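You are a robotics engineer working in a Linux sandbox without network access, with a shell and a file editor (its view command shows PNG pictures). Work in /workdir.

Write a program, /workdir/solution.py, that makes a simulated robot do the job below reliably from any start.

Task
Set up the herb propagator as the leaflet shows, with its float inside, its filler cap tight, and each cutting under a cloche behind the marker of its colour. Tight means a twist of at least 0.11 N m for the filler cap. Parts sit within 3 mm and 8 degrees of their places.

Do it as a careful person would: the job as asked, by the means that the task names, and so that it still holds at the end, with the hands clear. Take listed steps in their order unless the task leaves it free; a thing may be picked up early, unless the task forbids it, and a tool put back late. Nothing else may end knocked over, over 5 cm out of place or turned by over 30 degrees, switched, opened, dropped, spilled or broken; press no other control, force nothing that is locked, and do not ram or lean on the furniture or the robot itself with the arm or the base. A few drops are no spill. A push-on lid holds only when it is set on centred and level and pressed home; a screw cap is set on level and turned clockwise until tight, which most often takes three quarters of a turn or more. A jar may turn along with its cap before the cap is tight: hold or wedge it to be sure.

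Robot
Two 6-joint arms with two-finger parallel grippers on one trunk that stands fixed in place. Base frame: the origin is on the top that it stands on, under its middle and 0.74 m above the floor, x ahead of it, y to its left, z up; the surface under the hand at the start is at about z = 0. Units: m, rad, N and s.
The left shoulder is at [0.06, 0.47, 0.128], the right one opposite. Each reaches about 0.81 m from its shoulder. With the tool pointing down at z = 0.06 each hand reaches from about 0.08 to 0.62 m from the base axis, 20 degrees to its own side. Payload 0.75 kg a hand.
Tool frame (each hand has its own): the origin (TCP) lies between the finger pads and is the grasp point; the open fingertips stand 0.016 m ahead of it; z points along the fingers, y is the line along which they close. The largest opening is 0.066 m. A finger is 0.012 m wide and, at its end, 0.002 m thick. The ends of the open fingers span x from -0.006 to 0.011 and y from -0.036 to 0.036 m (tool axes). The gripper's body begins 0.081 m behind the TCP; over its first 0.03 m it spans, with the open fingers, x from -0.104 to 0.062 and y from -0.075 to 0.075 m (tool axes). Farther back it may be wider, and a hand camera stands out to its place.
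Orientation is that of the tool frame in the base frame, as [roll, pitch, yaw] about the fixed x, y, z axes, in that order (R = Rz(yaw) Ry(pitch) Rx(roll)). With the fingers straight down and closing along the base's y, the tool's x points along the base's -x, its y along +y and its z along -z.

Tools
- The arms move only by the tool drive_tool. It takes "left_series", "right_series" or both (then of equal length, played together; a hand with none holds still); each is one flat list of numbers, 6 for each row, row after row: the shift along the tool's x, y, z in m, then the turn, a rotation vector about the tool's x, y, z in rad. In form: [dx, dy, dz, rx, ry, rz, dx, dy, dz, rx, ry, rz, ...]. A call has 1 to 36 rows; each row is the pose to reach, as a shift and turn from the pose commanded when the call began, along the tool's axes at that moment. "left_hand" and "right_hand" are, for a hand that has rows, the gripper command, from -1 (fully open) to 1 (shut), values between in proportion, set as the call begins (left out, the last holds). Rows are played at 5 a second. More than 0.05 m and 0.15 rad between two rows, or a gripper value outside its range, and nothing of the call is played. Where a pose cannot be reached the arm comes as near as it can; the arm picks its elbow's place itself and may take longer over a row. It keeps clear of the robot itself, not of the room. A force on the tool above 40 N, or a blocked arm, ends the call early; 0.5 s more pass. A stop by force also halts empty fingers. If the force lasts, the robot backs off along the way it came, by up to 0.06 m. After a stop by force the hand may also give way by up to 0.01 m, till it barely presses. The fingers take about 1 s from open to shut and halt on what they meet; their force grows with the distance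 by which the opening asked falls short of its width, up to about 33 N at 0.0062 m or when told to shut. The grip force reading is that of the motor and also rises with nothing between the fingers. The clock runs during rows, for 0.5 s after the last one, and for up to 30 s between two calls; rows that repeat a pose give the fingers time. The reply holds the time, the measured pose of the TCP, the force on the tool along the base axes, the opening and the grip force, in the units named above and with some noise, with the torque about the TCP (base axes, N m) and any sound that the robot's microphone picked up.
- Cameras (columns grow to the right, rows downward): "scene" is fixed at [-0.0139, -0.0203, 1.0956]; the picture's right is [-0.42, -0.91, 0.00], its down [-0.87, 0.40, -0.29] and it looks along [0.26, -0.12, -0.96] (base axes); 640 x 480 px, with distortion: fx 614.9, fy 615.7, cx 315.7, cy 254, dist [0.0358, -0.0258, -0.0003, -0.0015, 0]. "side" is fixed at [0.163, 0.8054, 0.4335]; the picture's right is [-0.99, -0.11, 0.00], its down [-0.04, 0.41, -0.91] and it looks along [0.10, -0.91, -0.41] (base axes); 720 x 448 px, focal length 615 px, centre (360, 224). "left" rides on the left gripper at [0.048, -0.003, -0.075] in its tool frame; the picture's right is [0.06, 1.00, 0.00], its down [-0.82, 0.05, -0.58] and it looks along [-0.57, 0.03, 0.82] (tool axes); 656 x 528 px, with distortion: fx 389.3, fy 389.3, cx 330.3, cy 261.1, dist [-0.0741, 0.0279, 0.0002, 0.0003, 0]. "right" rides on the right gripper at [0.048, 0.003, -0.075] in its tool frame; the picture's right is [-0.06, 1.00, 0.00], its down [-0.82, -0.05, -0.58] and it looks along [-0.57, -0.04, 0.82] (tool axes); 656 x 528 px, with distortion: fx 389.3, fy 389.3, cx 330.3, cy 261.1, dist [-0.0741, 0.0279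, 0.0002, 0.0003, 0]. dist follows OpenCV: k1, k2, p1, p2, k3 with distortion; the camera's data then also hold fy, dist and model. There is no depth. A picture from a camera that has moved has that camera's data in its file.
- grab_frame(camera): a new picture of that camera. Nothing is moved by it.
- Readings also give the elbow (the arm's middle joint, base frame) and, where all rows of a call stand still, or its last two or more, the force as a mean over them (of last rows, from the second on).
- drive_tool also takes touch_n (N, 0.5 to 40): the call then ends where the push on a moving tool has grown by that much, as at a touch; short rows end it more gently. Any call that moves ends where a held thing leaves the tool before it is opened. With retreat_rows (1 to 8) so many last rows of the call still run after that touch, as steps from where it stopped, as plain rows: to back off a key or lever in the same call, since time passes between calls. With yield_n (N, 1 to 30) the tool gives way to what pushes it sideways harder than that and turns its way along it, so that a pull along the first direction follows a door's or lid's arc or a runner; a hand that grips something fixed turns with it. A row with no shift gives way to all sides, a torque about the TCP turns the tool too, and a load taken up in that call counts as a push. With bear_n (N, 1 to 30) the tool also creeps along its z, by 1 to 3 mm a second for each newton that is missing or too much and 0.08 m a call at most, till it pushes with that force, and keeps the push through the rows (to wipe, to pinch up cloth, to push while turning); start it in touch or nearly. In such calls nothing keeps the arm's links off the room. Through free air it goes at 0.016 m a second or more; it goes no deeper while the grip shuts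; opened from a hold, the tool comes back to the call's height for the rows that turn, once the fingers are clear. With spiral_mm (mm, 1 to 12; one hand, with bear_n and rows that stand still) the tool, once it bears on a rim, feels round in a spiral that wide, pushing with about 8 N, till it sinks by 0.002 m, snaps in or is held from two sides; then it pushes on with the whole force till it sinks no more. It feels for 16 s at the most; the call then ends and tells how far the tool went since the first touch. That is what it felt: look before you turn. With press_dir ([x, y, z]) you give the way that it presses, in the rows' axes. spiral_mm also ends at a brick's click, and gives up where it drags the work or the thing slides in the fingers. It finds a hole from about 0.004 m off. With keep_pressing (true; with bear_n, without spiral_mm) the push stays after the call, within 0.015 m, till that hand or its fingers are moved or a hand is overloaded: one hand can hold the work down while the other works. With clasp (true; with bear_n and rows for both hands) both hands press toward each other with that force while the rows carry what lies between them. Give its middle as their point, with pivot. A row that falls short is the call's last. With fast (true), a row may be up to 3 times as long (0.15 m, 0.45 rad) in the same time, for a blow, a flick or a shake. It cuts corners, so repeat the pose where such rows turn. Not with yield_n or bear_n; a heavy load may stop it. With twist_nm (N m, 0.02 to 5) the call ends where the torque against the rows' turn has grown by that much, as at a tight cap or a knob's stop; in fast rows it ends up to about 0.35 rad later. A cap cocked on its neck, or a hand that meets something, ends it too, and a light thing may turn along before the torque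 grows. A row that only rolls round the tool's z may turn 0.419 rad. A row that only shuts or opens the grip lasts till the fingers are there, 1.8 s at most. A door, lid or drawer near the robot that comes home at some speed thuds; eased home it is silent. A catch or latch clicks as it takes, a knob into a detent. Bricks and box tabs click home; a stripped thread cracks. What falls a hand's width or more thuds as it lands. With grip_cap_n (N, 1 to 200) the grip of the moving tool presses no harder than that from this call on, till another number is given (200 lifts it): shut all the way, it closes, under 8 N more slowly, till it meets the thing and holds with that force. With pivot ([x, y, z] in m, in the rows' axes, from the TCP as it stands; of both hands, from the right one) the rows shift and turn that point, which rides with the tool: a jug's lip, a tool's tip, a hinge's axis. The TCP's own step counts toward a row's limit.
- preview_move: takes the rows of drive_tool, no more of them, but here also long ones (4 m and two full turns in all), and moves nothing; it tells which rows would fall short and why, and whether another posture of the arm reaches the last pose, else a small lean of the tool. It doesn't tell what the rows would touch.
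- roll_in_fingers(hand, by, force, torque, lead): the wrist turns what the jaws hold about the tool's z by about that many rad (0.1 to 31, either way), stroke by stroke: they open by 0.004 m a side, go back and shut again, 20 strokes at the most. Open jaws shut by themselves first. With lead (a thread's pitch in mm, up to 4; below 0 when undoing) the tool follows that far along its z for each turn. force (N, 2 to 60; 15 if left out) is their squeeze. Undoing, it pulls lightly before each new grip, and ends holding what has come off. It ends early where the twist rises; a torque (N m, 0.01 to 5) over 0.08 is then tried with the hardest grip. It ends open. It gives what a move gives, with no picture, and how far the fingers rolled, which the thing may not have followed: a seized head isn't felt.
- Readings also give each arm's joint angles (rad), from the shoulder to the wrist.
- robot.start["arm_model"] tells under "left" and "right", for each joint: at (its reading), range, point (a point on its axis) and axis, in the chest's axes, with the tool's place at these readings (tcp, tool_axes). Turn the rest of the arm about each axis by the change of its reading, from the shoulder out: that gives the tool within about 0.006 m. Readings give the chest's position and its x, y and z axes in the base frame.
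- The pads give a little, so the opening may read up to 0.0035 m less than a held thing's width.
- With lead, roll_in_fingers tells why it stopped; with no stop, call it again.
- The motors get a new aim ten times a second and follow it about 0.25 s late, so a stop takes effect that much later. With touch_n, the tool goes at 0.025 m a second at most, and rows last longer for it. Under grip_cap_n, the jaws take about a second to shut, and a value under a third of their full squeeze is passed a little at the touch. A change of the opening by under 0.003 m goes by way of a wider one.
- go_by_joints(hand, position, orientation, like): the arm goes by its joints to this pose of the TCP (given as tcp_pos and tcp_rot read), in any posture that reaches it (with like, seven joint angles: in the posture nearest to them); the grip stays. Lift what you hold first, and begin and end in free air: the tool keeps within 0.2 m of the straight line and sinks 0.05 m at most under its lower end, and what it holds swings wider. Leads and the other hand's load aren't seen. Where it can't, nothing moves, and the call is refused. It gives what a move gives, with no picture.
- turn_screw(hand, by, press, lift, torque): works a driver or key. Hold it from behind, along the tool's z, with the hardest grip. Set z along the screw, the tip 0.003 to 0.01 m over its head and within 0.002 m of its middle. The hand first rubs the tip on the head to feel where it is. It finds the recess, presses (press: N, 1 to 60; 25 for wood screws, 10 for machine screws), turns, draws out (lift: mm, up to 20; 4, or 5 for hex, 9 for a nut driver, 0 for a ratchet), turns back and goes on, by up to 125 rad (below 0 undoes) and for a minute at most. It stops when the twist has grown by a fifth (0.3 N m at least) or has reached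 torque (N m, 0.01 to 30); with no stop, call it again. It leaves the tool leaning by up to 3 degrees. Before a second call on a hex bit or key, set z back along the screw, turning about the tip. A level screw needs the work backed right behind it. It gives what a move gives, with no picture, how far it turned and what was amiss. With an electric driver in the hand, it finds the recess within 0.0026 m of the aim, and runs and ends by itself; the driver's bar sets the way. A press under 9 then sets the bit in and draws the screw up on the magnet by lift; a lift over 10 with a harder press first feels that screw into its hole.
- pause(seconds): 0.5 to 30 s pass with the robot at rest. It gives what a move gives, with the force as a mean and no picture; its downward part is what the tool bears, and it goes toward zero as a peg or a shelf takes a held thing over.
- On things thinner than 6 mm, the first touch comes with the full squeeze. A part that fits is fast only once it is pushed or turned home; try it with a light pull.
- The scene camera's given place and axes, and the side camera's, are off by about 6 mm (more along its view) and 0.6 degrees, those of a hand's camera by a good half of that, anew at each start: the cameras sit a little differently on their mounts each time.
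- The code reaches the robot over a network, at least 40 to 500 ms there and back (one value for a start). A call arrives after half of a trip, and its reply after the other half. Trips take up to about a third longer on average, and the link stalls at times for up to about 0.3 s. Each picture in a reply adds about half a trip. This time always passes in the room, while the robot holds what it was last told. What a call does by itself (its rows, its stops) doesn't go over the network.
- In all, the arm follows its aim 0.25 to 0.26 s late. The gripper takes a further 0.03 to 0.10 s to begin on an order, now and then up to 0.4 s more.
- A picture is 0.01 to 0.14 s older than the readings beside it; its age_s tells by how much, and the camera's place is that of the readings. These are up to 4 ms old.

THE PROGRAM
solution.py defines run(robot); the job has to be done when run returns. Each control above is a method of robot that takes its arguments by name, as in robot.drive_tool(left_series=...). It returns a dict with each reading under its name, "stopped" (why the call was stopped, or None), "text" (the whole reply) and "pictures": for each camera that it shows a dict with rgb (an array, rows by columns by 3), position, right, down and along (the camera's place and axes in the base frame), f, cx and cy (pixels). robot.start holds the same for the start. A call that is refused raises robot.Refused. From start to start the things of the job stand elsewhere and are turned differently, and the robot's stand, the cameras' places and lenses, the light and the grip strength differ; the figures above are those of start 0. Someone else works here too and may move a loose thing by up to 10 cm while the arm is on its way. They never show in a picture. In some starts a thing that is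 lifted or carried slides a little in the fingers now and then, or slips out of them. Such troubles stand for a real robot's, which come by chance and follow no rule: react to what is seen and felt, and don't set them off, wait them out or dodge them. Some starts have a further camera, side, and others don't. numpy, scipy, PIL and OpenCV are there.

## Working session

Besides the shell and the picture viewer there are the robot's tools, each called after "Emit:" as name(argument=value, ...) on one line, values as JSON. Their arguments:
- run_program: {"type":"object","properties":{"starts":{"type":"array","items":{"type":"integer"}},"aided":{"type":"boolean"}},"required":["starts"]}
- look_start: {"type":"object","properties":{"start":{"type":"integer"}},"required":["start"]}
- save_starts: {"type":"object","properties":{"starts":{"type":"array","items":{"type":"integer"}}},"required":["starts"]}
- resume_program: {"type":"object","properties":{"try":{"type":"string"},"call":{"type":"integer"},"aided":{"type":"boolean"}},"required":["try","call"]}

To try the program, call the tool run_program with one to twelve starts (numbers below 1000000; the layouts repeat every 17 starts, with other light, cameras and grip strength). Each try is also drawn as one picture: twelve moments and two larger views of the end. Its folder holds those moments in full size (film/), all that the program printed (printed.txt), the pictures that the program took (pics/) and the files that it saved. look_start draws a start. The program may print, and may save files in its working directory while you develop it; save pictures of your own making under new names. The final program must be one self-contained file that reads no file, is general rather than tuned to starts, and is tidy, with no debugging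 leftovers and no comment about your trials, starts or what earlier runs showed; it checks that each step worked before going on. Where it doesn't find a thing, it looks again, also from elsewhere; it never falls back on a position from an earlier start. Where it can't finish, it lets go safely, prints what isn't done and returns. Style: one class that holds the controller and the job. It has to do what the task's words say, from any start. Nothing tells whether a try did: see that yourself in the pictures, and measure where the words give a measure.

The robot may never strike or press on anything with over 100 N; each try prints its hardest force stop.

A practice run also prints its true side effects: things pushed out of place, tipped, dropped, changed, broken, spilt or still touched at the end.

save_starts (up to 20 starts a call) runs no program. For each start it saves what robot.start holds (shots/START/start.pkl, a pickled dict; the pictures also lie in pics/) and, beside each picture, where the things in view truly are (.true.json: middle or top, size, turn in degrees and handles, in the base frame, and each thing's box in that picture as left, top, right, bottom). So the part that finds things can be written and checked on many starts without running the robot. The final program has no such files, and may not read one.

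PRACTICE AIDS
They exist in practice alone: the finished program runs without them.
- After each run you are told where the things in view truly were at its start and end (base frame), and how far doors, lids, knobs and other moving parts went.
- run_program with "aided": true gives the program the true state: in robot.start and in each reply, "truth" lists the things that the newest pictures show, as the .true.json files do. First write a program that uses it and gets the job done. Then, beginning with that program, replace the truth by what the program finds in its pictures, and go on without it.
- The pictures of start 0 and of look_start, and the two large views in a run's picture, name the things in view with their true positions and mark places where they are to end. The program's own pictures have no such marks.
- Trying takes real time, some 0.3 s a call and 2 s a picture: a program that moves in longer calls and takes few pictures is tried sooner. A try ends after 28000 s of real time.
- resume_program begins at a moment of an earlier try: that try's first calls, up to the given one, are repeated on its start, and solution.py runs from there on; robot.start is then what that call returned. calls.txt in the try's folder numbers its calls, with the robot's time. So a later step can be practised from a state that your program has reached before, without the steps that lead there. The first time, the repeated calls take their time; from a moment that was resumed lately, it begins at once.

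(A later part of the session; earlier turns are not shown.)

```bash
cd /workdir && cat src/a_geometry.py src/b_models.py
```

```text
"""Sets up the herb propagator: float, deck, filler cap, net pots, cuttings, cloches, markers.

Every part has a shape model whose outline is fitted to the pictures. One Kalman filter keeps the
parts' poses together with the errors of the arms and cameras, so each look also calibrates the
robot. Grasps and paths are planned against these models, and each part is measured in its place
before the next one is fetched. Shapes are given in millimetres, all else in metres and radians.
"""
import collections
import contextlib
import functools
import itertools
import operator
from types import SimpleNamespace as Record

import cv2
import numpy as np
from scipy.linalg import block_diag
from scipy.spatial import ConvexHull, cKDTree
from scipy.spatial.transform import Rotation

MM = 0.001
DEG = np.pi / 180
X, Y, Z = np.eye(3)
norm = np.linalg.norm
first_of, cost_of = operator.itemgetter(0), operator.attrgetter("cost")


# ---------------------------------------------------------------- poses

def shift(x=0.0, y=0.0, z=0.0):
    pose = np.eye(4)
    pose[:3, 3] = x, y, z
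    return pose


def turn(axis, angle):
    i, j = {"x": (1, 2), "y": (2, 0), "z": (0, 1)}[axis]
    pose = np.eye(4)
    pose[i, i] = pose[j, j] = np.cos(angle)
    pose[j, i] = np.sin(angle)
    pose[i, j] = -pose[j, i]
    return pose


def invert(pose):
    result = np.eye(4)
    result[:3, :3] = pose[:3, :3].T
    result[:3, 3] = -pose[:3, 3] @ pose[:3, :3]
    return result


def carry(pose, points):
    return points @ pose[:3, :3].T + pose[:3, 3]


def from_twist(twist):
    pose = shift(*twist[:3])
    pose[:3, :3] = cv2.Rodrigues(np.array(twist[3:], float))[0]
    return pose


def between(first, second):
    """The shift and rotation vector that lead from one pose to another, in the first one's axes."""
    step = invert(first) @ second
    return np.r_[step[:3, 3], Rotation.from_matrix(step[:3, :3]).as_rotvec()]


def adjoint(pose):
    result = np.kron(np.eye(2), pose[:3, :3])
    result[:3, 3:] = np.cross(pose[:3, 3], pose[:3, :3].T).T
    return result


def unit(vectors):
    return vectors / np.maximum(norm(vectors, axis=-1, keepdims=True), 1e-12)


def angle_between(first, second):
    return np.arccos(np.clip(unit(first) @ unit(second), -1, 1))


def ramp(value, zero, one):
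    return np.clip((value - zero) / (one - zero), 0, 1)


# ---------------------------------------------------------------- arm

UPPER_ARM, FOREARM, HAND_LENGTH, ELBOW_CRANK = 0.30585, 0.3, 0.1997, 0.19595
JOINT_LOW = np.array([-2.9, -1.7, 0.42, -2.9, 0.3, -2.95])
JOINT_HIGH = np.array([2.9, 1.17, 3.0, 2.9, 2.15, 2.95])
JOINT_LEVERS = np.array([0.5, 0.5, 0.35, 0.15, 0.15, 0.1])
JOINT_DRIFT = np.array([0.2, 0.2, 0.2, 0.6, 0.6, 0.6]) * 1e-3
FULL_OPENING = 0.066
FINGERTIP = 16


def shoulder(side):
    return np.array([0.06, 0.47 * side, 0.128])


def arm_frames(side, joints):
    """Poses of the elbow, the wrist and the tool."""
    waist = shift(*shoulder(side)) @ turn("z", -side * joints[0])
    elbow = waist @ turn("y", joints[1] + ELBOW_CRANK) @ shift(z=UPPER_ARM)
    wrist = elbow @ turn("y", joints[2] - ELBOW_CRANK) @ shift(z=FOREARM)
    hand = wrist @ turn("z", -side * joints[3]) @ turn("y", joints[4]) @ turn("z", -side * joints[5])
    return elbow, wrist, hand @ shift(z=HAND_LENGTH)


def forward(side, joints):
    return arm_frames(side, joints)[2]


def inverse(side, tool):
    """Joint angles for a tool pose; out of reach, those of the stretched arm."""
    wrist = tool[:3, 3] - tool[:3, 2] * HAND_LENGTH - shoulder(side)
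    heading = np.arctan2(wrist[1], wrist[0])
    cosine = (wrist @ wrist - UPPER_ARM ** 2 - FOREARM ** 2) / (2 * UPPER_ARM * FOREARM)
    bend = np.arccos(max(-1.0, min(1.0, cosine)))
    lean = (np.arctan2(np.hypot(*wrist[:2]), wrist[2])
            - np.arctan2(FOREARM * np.sin(bend), UPPER_ARM + FOREARM * np.cos(bend)))
    rest = (turn("z", heading) @ turn("y", lean + bend))[:3, :3].T @ tool[:3, :3]
    return np.array([-side * heading, lean - ELBOW_CRANK, bend + ELBOW_CRANK,
                     -side * np.arctan2(rest[1, 2], rest[0, 2]), np.arccos(min(1.0, rest[2, 2])),
                     -side * np.arctan2(rest[2, 1], -rest[2, 0])])


def joint_room(joints):
    """How far the joints are from a limit, or from folding the hand's bracket onto the forearm."""
    folding = JOINT_HIGH[4] - 0.45 * ramp(abs(joints[5]), 1.6, 2.4) - joints[4]
    return min((joints - JOINT_LOW).min(), (JOINT_HIGH - joints).min(), folding)


def joint_loads(joints):
    """By how much each joint sags, and by how much its friction keeps it short of its command."""
    elbow = 3.09 * np.sin(joints[1] + joints[2])
    upper = 5.83 * np.sin(joints[1] + ELBOW_CRANK) + elbow
    return (np.array([0, 2.9 * upper, 2.6 * elbow, 0, 0, 0]) * 1e-3,
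            np.array([3.2, 4 + 1.5 * abs(upper), 8.5, 3.5, 4.5, 3.5]) * 1e-3)


# ---------------------------------------------------------------- solids

def ring(centre, radius, count):
    """Points on a level circle and their tangents."""
    angles = (np.arange(count) + 0.5) * 2 * np.pi / count
    spokes = np.c_[np.cos(angles), np.sin(angles), np.zeros(count)]
    return centre + radius * spokes, np.cross(Z, spokes)


def stroke(start, end, pitch):
    """Points on a straight edge and their tangents."""
    count = int(norm(end - start) / pitch + 0.2)
    parts = (np.arange(count)[:, None] + 0.5) / max(count, 1)
    return start + (end - start) * parts, np.tile(unit(end - start), (count, 1))


def joined(curves):
    return tuple(np.vstack(column) for column in zip(*curves))


def wedge(corners, paint, pitch=3, bores=()):
    """A convex solid with eight corners, ordered like those of a box, and upright bores (x, y, r)."""
    corners, pitch = np.array(corners, float) * MM, pitch * MM
    bores = np.reshape(bores, (-1, 3)) * MM
    edges = [stroke(corners[i], corners[i | bit], pitch) for i in range(8) for bit in (1, 2, 4) if not i & bit]
    edges += [ring(np.array([x, y, corners[:, 2].max()]), r, int(8 + r / MM)) for x, y, r in bores]
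    counts = [int(norm(corners[bit] - corners[0]) / max(pitch, 4 * MM)) + 2 for bit in (4, 2, 1)]
    grid = np.array(list(itertools.product(*[np.linspace(0, 1, count) for count in counts])))
    grid = grid[(grid % 1 == 0).any(1)]
    skin = np.abs(grid[:, None] - list(itertools.product((1, 0), repeat=3))).prod(2) @ corners
    planes = np.unique(ConvexHull(corners).equations.round(9), axis=0)
    return Record(paint=paint, edges=joined(edges), skin=skin, hull=corners,
                  planes=planes, bores=bores, profile=None)


def block(xs, ys, zs, paint, pitch=3, bores=()):
    return wedge(list(itertools.product(xs, ys, zs)), paint, pitch, bores)


def lathe(profile, paint, pitch=3, at=(0, 0)):
    """A surface of revolution about an upright axis, from (radius, height) pairs."""
    profile, pitch, axis = np.array(profile, float) * MM, pitch * MM, np.r_[at, 0] * MM
    edges = joined([ring(axis + z * Z, r, int(2 * np.pi * r / pitch) + 3) for r, z in profile if r > 0])
    dense = np.vstack([np.linspace(a, b, int(norm(b - a) / (1.5 * pitch)) + 2)
                       for a, b in zip(profile, profile[1:])])
    skin = np.vstack([ring(axis + z * Z, r, int(5 * r / pitch) + 1)[0] for r, z in np.unique(dense, axis=0)])
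    return Record(paint=paint, edges=edges, skin=skin, hull=edges[0], profile=profile, axis=axis, pitch=pitch)


def contour(solid, eye):
    """Points and tangents of all the lines at which a solid may show an edge to the eye."""
    if solid.profile is None:
        return solid.edges
    curves = [solid.edges]
    eye = eye - solid.axis
    bearing, away = np.arctan2(eye[1], eye[0]), max(np.hypot(*eye[:2]), 1e-6)
    for (r0, z0), (r1, z1) in zip(solid.profile, solid.profile[1:]):
        cosine = (r0 + (r1 - r0) * (eye[2] - z0) / (z1 - z0)) / away if z0 != z1 else 1
        if abs(cosine) < 1:
            for angle in (bearing + np.arccos(cosine), bearing - np.arccos(cosine)):
                spoke = np.array([np.cos(angle), np.sin(angle), 0])
                ends = solid.axis + r0 * spoke + z0 * Z, solid.axis + r1 * spoke + z1 * Z
                curves.append(stroke(*ends, solid.pitch))
    return joined(curves)


def depth_to(solid, eye, rays):
    """How far each ray from the eye runs before it meets the solid."""
    with np.errstate(all="ignore"):
        if solid.profile is None:
            slope = rays @ solid.planes[:, :3].T
            cut = -(solid.planes[:, :3] @ eye + solid.planes[:, 3]) / slope
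            enter, leave = np.where(slope < 0, cut, 0).max(1), np.where(slope >= 0, cut, 9).min(1)
            met = (enter > 0) & (enter < leave)
            for x, y, r in solid.bores:
                met &= np.maximum(*[norm(eye[:2] + rays[:, :2] * t[:, None] - (x, y), axis=1)
                                    for t in (enter, leave)]) > r
            return np.where(met, enter, np.inf)
        eye = eye - solid.axis
        depth = np.full(len(rays), np.inf)
        square, mixed, away = (rays[:, :2] ** 2).sum(1), rays[:, :2] @ eye[:2], eye[:2] @ eye[:2]
        for (r0, z0), (r1, z1) in zip(solid.profile, solid.profile[1:]):
            if z0 == z1:
                t = (z0 - eye[2]) / rays[:, 2]
                r = np.sqrt(away + 2 * mixed * t + square * t * t)
                depth = np.where((t > 0) & (t < depth) & ((r - r0) * (r - r1) <= 0), t, depth)
                continue
            flare = (r1 - r0) / (z1 - z0)
            r = r0 + flare * (eye[2] - z0)
            a, b = square - (flare * rays[:, 2]) ** 2, mixed - r * flare * rays[:, 2]
            root = np.sqrt(b * b - a * (away - r * r))
            for t in ((-b - root) / a, (-b + root) / a):
                z = eye[2] + t * rays[:, 2]
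                depth = np.where((t > 0) & (t < depth) & ((z - z0) * (z - z1) <= 0), t, depth)
        return depth


def shape_of(solids):
    skin = np.vstack([solid.skin for solid in solids])
    middle = (skin.min(0) + skin.max(0)) / 2
    return Record(solids=solids, skin=skin, middle=middle, radius=norm(skin - middle, axis=1).max())


def cast(bodies, spots):
    """Depth and paint that a camera sees at the spots (x/z, y/z); bodies are (shape, pose) pairs."""
    rays = np.c_[spots, np.ones(len(spots))]
    directions = unit(rays)
    depth, paint = np.full(len(rays), np.inf), np.full(len(rays), "", "U6")
    for shape, pose in bodies:
        middle = carry(pose, shape.middle)
        near = np.flatnonzero(middle @ middle - (directions @ middle) ** 2 < shape.radius ** 2 * 1.02)
        if not len(near):
            continue
        eye, local = invert(pose)[:3, 3], rays[near] @ pose[:3, :3]
        for solid in shape.solids:
            found = depth_to(solid, eye, local)
            first = found < depth[near]
            depth[near[first]], paint[near[first]] = found[first], solid.paint
    return depth, paint


# ---------------------------------------------------------------- the kit, the hand and the room

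STATIONS = {"red": -75, "blue": 0, "yellow": 75}
POT_ROW, MARKER_ROW, NECK, WELL = 19, -40, (-37.5, -34), (37.5, -30)
DECK_TOP = 0.068
CAP_LOOSE, CAP_TIGHT, CAP_LEAD = 14.5, 9.5, 2.5
CAP_TORQUES = [0.2] * 4 + [0.15] * 2


def grip(at, width, bite, top, floor, closing=None, cost=0.0, steepest=130):
    """A place to pinch a part.

    The fingertips reach `bite` beyond the point `at`. A leaning hand holds higher, up to `top`, to
    keep its tips above `floor`. `closing` is the bearing of the line along which the fingers
    close, or None where the part is round.
    """
    return Record(at=at, width=width * MM, bite=bite, top=top, floor=floor, closing=closing, cost=cost,
                  steepest=steepest)


def resting(tilt, height=4, wobble=0.03, rarity=0.0, axis="y", yaws=range(0, 360, 15), steady=False):
    """A way that a part may lie: tipped by so many degrees, its lowest point at a height over the table."""
    return Record(pose=turn(axis, tilt * DEG), height=height * MM, wobble=wobble, rarity=rarity, yaws=yaws,
                  steady=steady)


def part(kind, solids, paints, rests, grips=(), colour=None, round_=True, entry=0, flaw=0.25, crisp=0.45):
    """A part, with its origin under its middle.

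    `paints` weighs the colours by which it is found, the first being the main one. `entry` is how
    far above its place it first meets the parts that are there already. `flaw` is how far its edges
    may seem off, and `crisp` the share of them that a good fit finds at the least.
    """
    shape = shape_of(solids)
    for rest in rests:
        centred = rest.pose @ shift(*-shape.middle)
        rest.pose = shift(z=rest.height - carry(centred, shape.skin)[:, 2].min()) @ centred
        if round_ and abs(centred[2, 2]) > 0.999:
            rest.yaws = [0]
    box = block(*np.c_[shape.skin.min(0), shape.skin.max(0)] / MM, "", 50)
    return Record(kind=kind, name=f"{colour} {kind}" if colour else kind, colour=colour, shape=shape, box=box,
                  paints=paints, rests=rests, grips=grips, round=round_, entry=entry * MM, flaw=flaw * MM, crisp=crisp)


def make_trough():
    """The glazed walls mirror the table, so only the rim's own contour and the well count as edges."""
    def walls(inset, zs, paint, pitch):
        x0, x1, y0, y1 = 113 + inset, 118 - inset, 54 + inset, 59 - inset
        spans = [((-x0, x0), (y0, y1)), ((-x0, x0), (-y1, -y0)), ((x0, x1), (-y0, y0)), ((-x1, -x0), (-y0, y0))]
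        return [block(xs, ys, zs, paint, pitch) for xs, ys in spans]

    solids = [*walls(0.3, (59, 61), "rim", 5), *walls(0.35, (2, 59), "soft", 8),
              block((-115, 115), (-56, 56), (3, 5), "green", 99),
              lathe([(18.2, 27.3), (16.5, 27.3)], "soft", 9, WELL),
              lathe([(16.5, 27.3), (15.2, 27.3)], "rim", 2, WELL)]
    return part("trough", solids, {"green": 1}, [resting(0, 2, 0.001)], round_=False, flaw=0.5, crisp=0.55)


def make_deck():
    bores = [(x, POT_ROW, 21) for x in STATIONS.values()] + [(*WELL, 5.9)]
    solids = [block((-118, 118), (-59, 59), (-0.01, 0), "white", 6, bores),
              lathe([(11, 0), (11, 20), (7.9, 20)], "white", 3, NECK),
              lathe([(7.9, 20), (0, 20)], "plain", 9, NECK)]
    solids += [block((x - 9.6, x + 9.6), (MARKER_ROW - 5.6, MARKER_ROW + 5.6), (0, 15.8), colour)
               for colour, x in STATIONS.items()]
    grips = [grip((0, MARKER_ROW, 10), 11.2, 7, 13, 2, 90),
             grip((0, MARKER_ROW, 10), 19.2, 7, 13, 2, 0, cost=0.6),
             grip((*NECK, 12), 22, 9, 16, 2, 42, cost=0.9)]
    return part("deck", solids, {"white": 0.6, "red": 0.2, "yellow": 0.2}, [resting(0, 24, 0.08)], grips,
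                round_=False, entry=24, flaw=0.15, crisp=0.7)


def make_float():
    solids = [lathe([(3.95, 18), (3.95, 79), (0, 79)], "orange", 2),
              lathe([(0, 18), (13.9, 18)], "bright"), lathe([(0, 0), (13.9, 0), (13.9, 17.9)], "")]
    return part("float", solids, {"orange": 1}, [resting(0, 6, steady=True), resting(95, 4, 0.1, 0.15)],
                [grip((0, 0, 72), 8, 8, 75, 60)], entry=23)


def make_cap():
    solids = [lathe([(0, 0.5), (15.05, 0.5), (15.05, 13.2), (0, 13.2)], "black", 2.5)]
    return part("cap", solids, {"black": 1}, [resting(0, 6, steady=True), resting(90, rarity=0.15)],
                [grip((0, 0, 9), 30, 6, 12, 2.5)], entry=8)


def make_pot():
    solids = [lathe([(0, 0.3), (16, 0.3), (20.5, 36.3), (24.5, 36.3), (24.5, 47.6), (0, 47.6)], "black")]
    grips = [grip((0, 0, 43.5), 49, 6, 45.5, 37), grip((0, 0, 42), 49, 9, 45.5, 35, cost=0.1)]
    return part("pot", solids, {"black": 1}, [resting(0, steady=True), resting(77, 4, 0.04, steady=True), resting(180, rarity=0.1)], grips, entry=36)


def make_cutting(colour):
    solids = [lathe([(0, 14.4), (19.4, 14.4), (19.4, 35.6), (0, 35.6)], colour),
              lathe([(0, 0), (1.8, 0), (1.8, 14.4)], "leaf"),
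              lathe([(4, 35.6), (5, 46), (14, 55), (13, 66), (0, 74)], "leaf")]
    grips = [grip((0, 0, 31.5), 39, 5, 33.5, 25.5)]
    return part("cutting", solids, {colour: 0.75, "leaf": 0.25},
                [resting(0, 10, 0.05), resting(100, 2, 0.12, steady=True), resting(38, 4, 0.1, 0.15)], grips, colour, entry=25)


def make_cloche():
    solids = [lathe([(28.8, 0), (28.8, 58.5), (26.6, 66), (16, 72.5), (0, 72.5)], "glass", 4),
              lathe([(7.85, 72.5), (7.85, 85.3), (0, 85.3)], "white")]
    return part("cloche", solids, {"glass": 0.85, "white": 0.15}, [resting(0, 6, 0.02, steady=True), resting(90, 4, 0.06, 0.1)],
                [grip((0, 0, 81), 16, 6, 84, 74.5, steepest=60)], entry=62)


def make_marker(colour):
    solids = [block((-18.85, 18.85), (-1.6, 1.6), (28.3, 51.3), colour, 2),
              block((-6.1, 6.1), (-1.6, 1.6), (0, 28.3), colour, 3)]
    grips = [grip((0, 0, 44), 4, 9, 46, 28, 90), grip((0, 0, 43), 38, 8, 46, 28, 0, cost=0.3),
             grip((0, 0, 41), 38, 0.5, 41, 28, 0, cost=1.5)]
    return part("marker", solids, {colour: 1}, [resting(0, 8), resting(90, 4, 0.08, 0.1, "x")], grips, colour,
                round_=False, entry=16)


def make_leaflet():
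    sheet = [(x + back, y, z) for back in (0, 3) for y in (-210, 210) for x, z in ((0, 2), (148, 258))]
    return part("leaflet", [wedge(sheet, "paper", 12)], {"paper": 1.2}, [resting(0, 2, 0.01, yaws=(-15, 0, 15))],
                round_=False, flaw=4, crisp=0.6)


def make_kit():
    kit = [make_leaflet(), make_trough(), make_deck(), make_float()]
    kit += [make(colour) for make in (make_cutting, make_marker) for colour in STATIONS]
    return kit + [make() for make in (make_pot, make_cloche) for _ in STATIONS] + [make_cap()]


def finger_solids(half_opening, sign, paint="black"):
    tip = [(-16, 3.9, -25), (-1.7, 0, 15.3), (-20, 20, -25), (-1.7, 2.7, 15.3),
           (19, 3.9, -25), (8, 0, 15.3), (16.3, 20, -25), (8, 2.7, 15.3)]
    root = [(-28, 4, -75), (-24, 3.9, -25), (-28, 28, -75), (-24, 24, -25),
            (30, 4, -75), (26, 3.9, -25), (30, 28, -75), (26, 26, -25)]
    return [wedge([(x, sign * (y + half_opening / MM), z) for x, y, z in corners], colour, pitch)
            for corners, colour, pitch in ((tip, paint, 2), (root, "blind", 12))]


FINGER = finger_solids(0, 1)
HAND_BODY = [block((-36, 32), (-78, 78), (-98, -73), "blind", 15),
             block((30, 64), (-14, 14), (-93, -71), "blind", 15),
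             block((-108, -30), (-27, 27), (-138, -98), "blind", 15),
             block((-38, 34), (-40, 40), (-230, -98), "blind", 15)]
HAND = shape_of(HAND_BODY)
HAND_CORNERS = np.vstack([solid.hull for solid in HAND_BODY])
LINK = shape_of([block((-35, 35), (-40, 40), (-300, 20), "blind", 20)])
ROBOT_FEET = [shape_of([lathe([(110, 0), (110, 22), (65, 22), (65, 165), (0, 165)], "blind", 12, (60, y)),
                        block((-125, 0), (y - 55, y + 55), (0, 70), "blind", 20)]) for y in (470, -470)]
MAST = shape_of([lathe([(52, 0), (52, 30), (35, 80), (0, 80)], "blind", 10),
                 wedge([(x + back, y, z) for x in (-25, 25) for y in (-25, 25)
                        for back, z in ((0, 60), (-150, 500))], "blind", 15)])
SILL = shape_of([block((660, 700), (-800, 800), (60, 130), "paper", 25),
                 block((720, 730), (-800, 800), (0, 500), "paper", 100)])
FIXTURES = ROBOT_FEET + [MAST, SILL]
BOARDS = [
    Record(ground=block((-135, 135), (-50, 230), (0, 8), "", 25),
           packed=[("marker", x, 0) for x in (-75, 0, 75)] + [("cutting", x, 90) for x in (-80, 0, 80)],
           holders=shape_of([lathe([(15, 8), (15, 24), (0, 24)], "", 4, (x, 90)) for x in (-80, 0, 80)]
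                            + [block((x - 10, x + 10), (-6, 6), (8, 24), "blind", 4) for x in (-75, 0, 75)])),
    Record(ground=block((-135, 135), (-215, 65), (0, 8), "", 25),
           packed=[("deck", 0, 0), ("float", -85, -175), ("cap", -85, -115),
                   ("cloche", 80, -185), ("cloche", -11, -146), ("cloche", 76, -97)],
           holders=shape_of([lathe([(18.5, 8), (18.5, 16), (15.5, 16)], "", 4, (-85, -175))]
                            + [block((x - 5, x + 5), (-49, 49), (8, 24), "", 4) for x in (-40, 40)]))]
```

```bash
cd /workdir && cat src/c_vision.py src/d_reach.py
```

```text
# ---------------------------------------------------------------- pictures

def likeness(rgb, paint):
    """How much each pixel looks like a paint rather than like the wooden table."""
    r, g, b = np.moveaxis(rgb, -1, 0)
    top = np.maximum(np.maximum(r, g), b) + 8
    if paint == "white":
        low = np.minimum(np.minimum(r, g), b)
        return low / 255 * ramp(low / top, 0.35, 0.8)
    if paint in ("glass", "paper"):
        return ramp((r - b) / top, 0.55, 0.05) * ramp(top, 35, 80) * ramp((g - r) / top, 0.22, 0.1)
    if paint == "black":
        return ramp(np.log(top), 5.4, 3.9) * ramp((r - b) / top, 0.55, 0.12) * ramp((g - r) / top, 0.25, 0.08)
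    if paint == "red":
        return ramp((r - g) / top, 0.28, 0.55) * ramp((g - b) / top, 0.28, 0.14)
    if paint == "blue":
        return ramp((b - r) / top, 0.1, 0.4) * ramp((b - g) / top, 0.0, 0.12)
    if paint == "yellow":
        return ramp((2 * g - b - r) / top, 0.1, 0.35) * ramp((g - r) / top, 0.08, 0.01)
    if paint == "orange":
        return ramp((r - b) / top, 0.45, 0.75) * ramp((g - b) / top, 0.1, 0.2) * ramp((r - g) / top, 0.1, 0.4)
    if paint == "green":
        return ramp((g - r) / top, -0.06, 0.14) * ramp((b - g) / top, 0.12, 0.02)
    if paint == "leaf":
        return ramp((g - r) / top, -0.06, 0.06) * ramp((g - b) / top, 0.05, 0.2)
    if paint == "warm":
        return np.clip(5 * (r - g) / top, -0.7, 0.7)
    if paint == "bright":
        return np.log(top) / 1.5
    if paint == "rim":
        return likeness(rgb, "green") + np.log(top) / 1.5
    return np.zeros_like(r)


def view_of(picture):
    axes = Rotation.from_matrix(np.c_[picture["right"], picture["down"], picture["along"]])
    return Record(rgb=cv2.GaussianBlur(np.asarray(picture["rgb"], np.float32), (0, 0), 0.7), maps={},
                  size=np.array(np.shape(picture["rgb"])[1::-1]), f=picture["f"],
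                  focal=np.array([picture["f"], picture.get("fy", picture["f"])]),
                  centre=np.array([picture["cx"], picture["cy"]]) - 0.5,
                  lens=picture.get("dist", np.zeros(5)),
                  pose=from_twist(np.r_[picture["position"], axes.as_rotvec()]))


def paint_map(view, paint):
    if paint not in view.maps:
        view.maps[paint] = likeness(view.rgb, paint).astype(np.float32)
    return view.maps[paint]


def spots_of(points):
    return points[..., :2] / np.maximum(points[..., 2:], 1e-3)


def pixels(view, spots):
    x, y = spots[..., 0], spots[..., 1]
    k1, k2, p1, p2, k3 = view.lens
    square = np.minimum(x * x + y * y, 2.0)
    gain = 1 + square * (k1 + square * (k2 + square * k3))
    skew = np.clip(2 * (p1 * y + p2 * x), -0.1, 0.1)
    bent = np.stack([x * (gain + skew) + p2 * square, y * (gain + skew) + p1 * square], -1)
    return bent * view.focal + view.centre


def sample(image, at):
    return cv2.remap(image, at.astype(np.float32), None, cv2.INTER_LINEAR, borderMode=cv2.BORDER_REPLICATE)


def in_frame(view, at, margin=3):
    return ((at > margin) & (at < view.size - 1 - margin)).all(-1)


def uncovered(view, bodies, paints):
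    """A picture that is 0 where the bodies' solids of these paints show, and 1 elsewhere."""
    mask = np.ones(view.size[::-1], np.uint8)
    for shape, pose in bodies:
        for solid in (solid for solid in shape.solids if solid.paint in paints):
            points = carry(pose, solid.skin)
            points = points[points[:, 2] > 0.01]
            if len(points) > 3:
                cv2.fillConvexPoly(mask, cv2.convexHull(pixels(view, spots_of(points)).astype(np.int32)), 0)
    mask[[0, -1]] = mask[:, [0, -1]] = 0
    return cv2.erode(mask, np.ones((5, 5), np.uint8)).astype(np.float32)


def visible_edges(view, shape, pose, others):
    """The points of a shape's contour at which the picture should change from one paint to another."""
    points, tangents = joined([contour(solid, invert(pose)[:3, 3]) for solid in shape.solids])
    seen, tangents = carry(pose, points), tangents @ pose[:3, :3].T
    spots = spots_of(seen)
    along = tangents[:, :2] - spots * tangents[:, 2:]
    normals = unit(along[:, ::-1] * [1, -1])

    def sides(bodies, chosen):
        nudge = normals[chosen] * 0.2 / view.f
        found = cast(bodies, np.r_[spots[chosen] - nudge, spots[chosen] + nudge])
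        return [column.reshape(2, -1) for column in found]

    def shows(chosen, depth, paint):
        return ((paint[0] != paint[1]) & ~np.isin(paint, ("blind", "leaf", "soft")).any(0)
                & (depth.min(0) > seen[chosen, 2] - 4 * MM))

    chosen = np.flatnonzero((seen[:, 2] > 0.02) & (norm(along, axis=1) > 0.25))
    depth, paint = sides([(shape, pose)], chosen)
    keep = shows(chosen, depth, paint)
    whole = max(keep.sum(), 1)
    keep &= in_frame(view, pixels(view, spots[chosen]))
    chosen, depth, paint = chosen[keep], depth[:, keep], paint[:, keep]
    other_depth, other_paint = sides(others, chosen)
    other_paint[(other_paint == "blind") & (other_depth > seen[chosen, 2] + 0.02)] = ""
    other_paint[other_paint == "rim"] = "green"
    other_depth += 2 * MM
    depth, paint = np.minimum(depth, other_depth), np.where(other_depth < depth, other_paint, paint)
    paint[(paint == "white") & (paint[::-1] == "glass")] = "warm"
    keep = shows(chosen, depth, paint)
    chosen = chosen[keep]
    return Record(points=points[chosen], spots=spots[chosen], normals=normals[chosen], paints=paint[:, keep],
                  exposed=len(chosen) / whole)


def sidedness(view, edges, at):
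    """For each edge, how much more the pixels in its row of `at` look like its first side than its second."""
    signs = {paint: (edges.paints[0] == paint) * 1.0 - (edges.paints[1] == paint) for paint in np.unique(edges.paints)}
    return sum(sign[:, None] * sample(paint_map(view, paint), at) for paint, sign in signs.items())


def slide_edges(view, edges, pose, reach):
    """Shifts a pose by up to `reach` pixels so as to set most edges on a fitting change of colour."""
    seen = carry(pose, edges.points)
    steps = np.linspace(-reach, reach, min(2 * int(reach) + 1, 35))
    shifts = np.array(list(itertools.product(steps, steps)))
    votes = 0
    for across in np.array([1.2, 1.5 + reach / 12]) / view.f:
        first, second = [sidedness(view, edges, pixels(view, spots_of(seen) + edges.normals * side)[:, None] + shifts)
                         for side in (-across, across)]
        votes = votes + np.clip(first - second, -0.1, 0.3).mean(0)
    votes *= 1 - 0.15 * (shifts ** 2).sum(1) / reach ** 2
    return votes.max(), shift(*shifts[votes.argmax()] * seen[:, 2].mean() / view.f) @ pose


def find_edges(view, edges, reach):
    """How many pixels along its normal each edge shows in the picture, and whether it does."""
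    steps = np.arange(-reach - 3.0, reach + 4)
    at = pixels(view, edges.spots[:, None] + edges.normals[:, None] * steps[:, None] / view.f)
    fitting = sidedness(view, edges, at)
    contrast = (fitting[:, :-6] + fitting[:, 1:-5] - fitting[:, 5:-1] - fitting[:, 6:]) / 2
    colours = sample(view.rgb, at)
    slope = norm(colours[:, 3:-1] - colours[:, 1:-3], axis=2)
    before, here, after, steps = slope[:, :-2], slope[:, 1:-1], slope[:, 2:], steps[3:-3]
    score = np.minimum(contrast, 0.6) * np.sqrt(np.minimum(here, 60))
    score *= (here >= before) & (here > after) & (here > 4) & (contrast > 0.06)
    score *= np.exp(-0.5 * (steps / (0.7 * reach + 0.5)) ** 2)
    best = np.arange(len(score)), score.argmax(1)
    bend = np.minimum(before[best] - 2 * here[best] + after[best], -1e-6)
    return steps[best[1]] + 0.5 * (before[best] - after[best]) / bend, score[best] > 0


def snap_outline(view, shape, pose, expected, prior, others, reach):
    """Moves a shape from a pose before the camera until its edges lie on the picture's nearby ones."""
    for span in [span for span in (16, 10, 6, 4) if span <= reach] + [3, 3]:
        edges = visible_edges(view, shape, pose, others)
        if len(edges.points) < 12:
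            return None
        offset, found = find_edges(view, edges, span)
        target = (edges.spots * edges.normals).sum(1) + offset / view.f
        for scale in np.array([2, 2, 1, 1]) * max(span / 5, 0.7):
            seen = carry(pose, edges.points)
            level = (spots_of(seen) * edges.normals).sum(1)
            miss = (target - level) * view.f
            pull = (np.c_[edges.normals, -level] / seen[:, 2:] * view.f) @ pose[:3, :3]
            slopes = np.c_[pull, np.cross(edges.points, pull)]
            weight = found / (1 + (miss / scale) ** 2) ** 2 / (2 * scale) ** 2
            information = slopes.T @ (slopes * weight[:, None])
            push = slopes.T @ (weight * miss) - prior @ between(expected, pose)
            pose = pose @ from_twist(np.linalg.solve(information + prior, push))
    change = between(expected, pose)
    matched = found & (np.abs(miss) < max(1.2, 0.5 * MM * view.f / seen[:, 2].mean()))
    return Record(pose=pose, information=information, evidence=(information + prior) @ change, edges=edges,
                  surprise=change @ prior @ change, matched=matched, share=matched.mean())


def fit_outline(view, shape, expected, spread, others, guess=None):
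    """Fits a shape that is expected at a pose with a covariance; None if too little of it is in sight."""
    reaches = [4]
    if guess is None:
        middle = carry(expected, shape.middle)
        lever, scale = adjoint(invert(shift(*middle)) @ expected), view.f / max(middle[2], 0.06)
        variances = np.diag(lever @ spread @ lever.T)
        slack, swing = scale * np.sqrt([9 * variances[:2].max(), 4 * variances[3:].max() * shape.radius ** 2])
        guess, edges = expected, visible_edges(view, shape, expected, others)
        if len(edges.points) < 12:
            return None
        if slack > 3:
            spin = 2 * np.sqrt(spread[5, 5])
            count = min(int(spin * shape.radius * scale / 3), 7)
            poses = [expected @ shift(*shape.middle) @ turn("z", spin * i / max(count, 1)) @ shift(*-shape.middle)
                     for i in range(-count, count + 1)]
            guess = max((slide_edges(view, edges, pose, min(slack, 70)) for pose in poses), key=first_of)[1]
        if swing > 2:
            reaches.append(4 + swing)
    fits = [snap_outline(view, shape, guess, expected, np.linalg.inv(spread), others, reach) for reach in reaches]
    return max(filter(None, fits), key=lambda fit: fit.share - 0.005 * fit.surprise, default=None)


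def fit_noise(view, fit, flaw):
    """The covariance that blur, glare and flaws of the model leave in a fitted pose."""
    middle = fit.edges.points.mean(0)
    sight = middle - invert(fit.pose)[:3, 3]
    size = 2 * norm(fit.edges.points - middle, axis=1).mean()
    flaw = (0.3 * norm(sight) / view.f + flaw) / fit.share ** 2
    noise = np.diag(np.repeat([flaw, flaw / size + 0.001], 3) ** 2)
    noise[:3, :3] += np.outer(sight, sight) * (flaw / size) ** 2
    lever = adjoint(shift(*middle))
    return lever @ noise @ lever.T


def match_silhouettes(view, thing, poses, free, slack):
    """Slides the thing's silhouette over the picture by up to `slack`, for poses that share a line of sight.

    Returns, for each pose, how well the silhouette fits at best and the spot where its middle then is.
    """
    middle = carry(poses[0], thing.shape.middle)
    half = 30 if thing.kind in ("deck", "marker", "float") else 16
    pitch = 1.15 * thing.shape.radius * norm(middle) / middle[2] ** 2 / half
    play = int(slack / middle[2] / pitch) + 1
    steps = np.arange(-half - play, half + play + 1) * pitch
    grid = np.stack(np.meshgrid(steps, steps), -1) + spots_of(middle)
    at = pixels(view, grid)
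    clear = np.float32(sample(free, at) > 0.5)

    def slide(image, stencil):
        return cv2.matchTemplate(image * clear, stencil, cv2.TM_CCORR)

    patches = {paint: cv2.GaussianBlur(sample(paint_map(view, paint), at), (0, 0), 0.8) for paint in thing.paints}
    results = []
    for pose in poses:
        drawn = cast([(thing.shape, pose)], grid[play:-play, play:-play].reshape(-1, 2))[1].reshape(2 * half + 1, -1)
        window = cv2.dilate(np.float32(drawn != ""), np.ones((13, 13)))
        area, score = slide(clear, window) + 1e-3, 0
        for paint, weight in thing.paints.items():
            stencil = cv2.GaussianBlur(np.float32((drawn == paint) | (drawn == "soft")), (0, 0), 0.8)
            shown, mean = np.maximum(slide(clear, stencil), 0), slide(patches[paint], window) / area
            spread = np.maximum(slide(clear, stencil ** 2) - shown ** 2 / area, 0.5)
            scatter = np.maximum(slide(patches[paint] ** 2, window) - area * mean ** 2, 0.1)
            common = slide(patches[paint], stencil) - shown * mean
            score = score + (weight * common / np.sqrt(spread * scatter) * ramp(common / spread, 0, 0.25)
                             * ramp(shown / (stencil.sum() + 1e-3), 0.1, 0.8) ** 0.5)
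        row, column = np.unravel_index(score.argmax(), score.shape)
        results.append((score[row, column], grid[row + half, column + half]))
    return results


def likely_spots(view, camera, thing, free):
    """The spots of the picture at which the thing's main paint gathers over the table."""
    pitch, height = 4 * MM, carry(thing.rests[0].pose, thing.shape.middle)[2]
    xs, ys = np.meshgrid(np.arange(-0.06, 0.72, pitch), np.arange(-0.72, 0.72, pitch), indexing="ij")
    seen = carry(invert(camera), np.stack([xs, ys, np.full(xs.shape, height)], -1))
    spots = spots_of(seen)
    at = pixels(view, spots)
    clear = sample(free, at) * (seen[..., 2] > 0.05).astype(np.float32)
    paint = sample(paint_map(view, next(iter(thing.paints))), at) * clear
    size = (0.15 if thing.kind in ("marker", "float") else 0.3) * thing.shape.radius / pitch
    window = (2 * int(4 * size) + 1,) * 2
    ground = cv2.blur(paint, window) / np.maximum(cv2.blur(clear, window), 1e-3)
    heat = cv2.GaussianBlur(paint - ground * clear, (0, 0), size)
    found, least = [], max(0.05, 0.3 * heat.max())
    while len(found) < 6 and heat.max() > least:
        peak = np.unravel_index(heat.argmax(), heat.shape)
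        found.append(spots[peak])
        heat[np.hypot(xs - xs[peak], ys - ys[peak]) < thing.shape.radius] = 0
    return found


def on_level(camera, spot, height):
    """Where the line of sight through a spot reaches a height."""
    ray = camera[:3, :3] @ np.r_[spot, 1]
    return camera[:3, 3] + ray * (height - camera[2, 3]) / min(ray[2], -0.05)


def looseness(thing, pose, shifts, turns):
    """The covariance of a thing's pose that may shift along the room's axes and turn about its middle."""
    lever = adjoint(invert(pose) @ shift(*carry(pose, thing.shape.middle)))
    if thing.round:
        lever[5] = 0
    spreads = np.r_[np.broadcast_to(shifts, 3), np.broadcast_to(turns, 3)]
    return lever @ np.diag(spreads ** 2) @ lever.T + 1e-10 * np.eye(6)


def recognise(view, camera, thing, others, spots=None):
    """Searches the picture for a thing in any of the ways that it may lie; gives the best find or None."""
    hiding = {"blind", "paper", *thing.paints} | ({"green", "white"} if thing.kind in ("pot", "cap", "cloche") else set())
    free = uncovered(view, others, hiding)
    guesses = []
    for spot, rest in itertools.product(spots or likely_spots(view, camera, thing, free), thing.rests):
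        height = carry(rest.pose, thing.shape.middle)[2]
        poses = [turn("z", yaw * DEG) @ rest.pose for yaw in rest.yaws]
        place = invert(camera) @ shift(*on_level(camera, spot, height)[:2])
        matches = match_silhouettes(view, thing, [place @ pose for pose in poses], free, 0.6 * thing.shape.radius)
        guesses += [Record(score=score - rest.rarity, pose=shift(*on_level(camera, best, height)[:2]) @ pose, rest=rest)
                    for (score, best), pose in sorted(zip(matches, poses), key=lambda match: -match[0][0])[:3]]
    finds = []
    for guess in sorted(guesses, key=lambda guess: -guess.score)[:5]:
        if guess.score > 0.45:
            doubt = looseness(thing, guess.pose, [0.05 * thing.shape.radius] * 2 + [6 * MM],
                              np.hypot([guess.rest.wobble] * 2 + [0.1], 0.02))
            fit = fit_outline(view, thing.shape, invert(camera) @ guess.pose, doubt, others)
            if fit and fit.share > min(thing.crisp, view.crisp) and fit.edges.exposed > 0.3:
                guess.score += 0.5 * fit.share - 0.005 * fit.surprise
                guess.fitted = fit.pose
                finds.append(guess)
    return max(finds, key=lambda find: find.score, default=None)


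# ---------------------------------------------------------------- reach and clearance

ORDER = ("float", "deck", "cap", "pot", "cutting", "cloche", "marker")
FINGER_PLAY = 0.010
LOOK_BACK = 0.060
HOVER = 0.018
WELL_VOTES = 40
FIRM_TOUCH = 9
ATTEMPTS = 8
SQUEEZE = {"deck": 40}
SEARCH_SPOTS = [(0.3, -0.3), (0.15, -0.15), (0.48, -0.25), (0.45, -0.48), (0.24, -0.5), (0.36, -0.05),
                (0.18, 0.1), (0.25, 0.32), (0.42, 0.25), (0.4, 0.48)]
SIGHT_LINE = np.array([-np.sin(17 * DEG), 0, np.cos(17 * DEG)])


@functools.cache
def fingers(tenths_of_mm):
    return shape_of([solid for sign in (1, -1) for solid in finger_solids(tenths_of_mm * MM / 20, sign)])


def distance_to(solids, points):
    """The least distance from convex solids to the points, as far as it is under 5 cm."""
    least = 0.05
    for solid in solids:
        near = points[((points > solid.hull.min(0) - least) & (points < solid.hull.max(0) + least)).all(1)]
        least = (near @ solid.planes[:, :3].T + solid.planes[:, 3]).max(1).min(initial=least)
    return least


def kinship(tool, other):
    """How alike two grasps are, from 0 to 1."""
    return (ramp(norm(tool[:3, 3] - other[:3, 3]), 0.03, 0.01) * ramp(abs(tool[:3, 1] @ other[:3, 1]), 0.7, 1)
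            * ramp(tool[:3, 2] @ other[:3, 2], 0.7, 1))


def hold_pose(grip_, bearing, lean):
    """The tool's pose in the frame of a part that it pinches along a bearing."""
    x, y, height = grip_.at
    height = np.clip(grip_.floor + grip_.bite * np.cos(lean) + 6 * abs(np.sin(lean)), height, grip_.top)
    return (shift(x * MM, y * MM, height * MM) @ turn("z", bearing - np.pi / 2) @ turn("y", np.pi + lean)
            @ shift(-MM, 0, (grip_.bite - FINGERTIP) * MM))


def holds_of(thing, pose):
    """The ways to pinch a thing at a pose from above, the fingers closing nearly level."""
    level = np.arctan2(pose[2, 1], pose[2, 0]) + np.pi / 2
    for number, grip_ in enumerate(thing.grips):
        for spin, lean in itertools.product(range(0, 360, 15 if thing.round else 180), range(-grip_.steepest, grip_.steepest + 1, 10)):
            bearing = spin * DEG + (level if thing.round else grip_.closing * DEG)
            closing = np.array([np.cos(bearing), np.sin(bearing), 0])
            backward = Z * np.cos(lean * DEG) + np.array([closing[1], -closing[0], 0]) * np.sin(lean * DEG)
            if abs(pose[2, :3] @ closing) < 0.2 and pose[2, :3] @ backward > 0.49:
                yield Record(key=(number, lean, 0 if thing.round else spin), grip=grip_, bearing=bearing,
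                             pose=hold_pose(grip_, bearing, lean * DEG))
```

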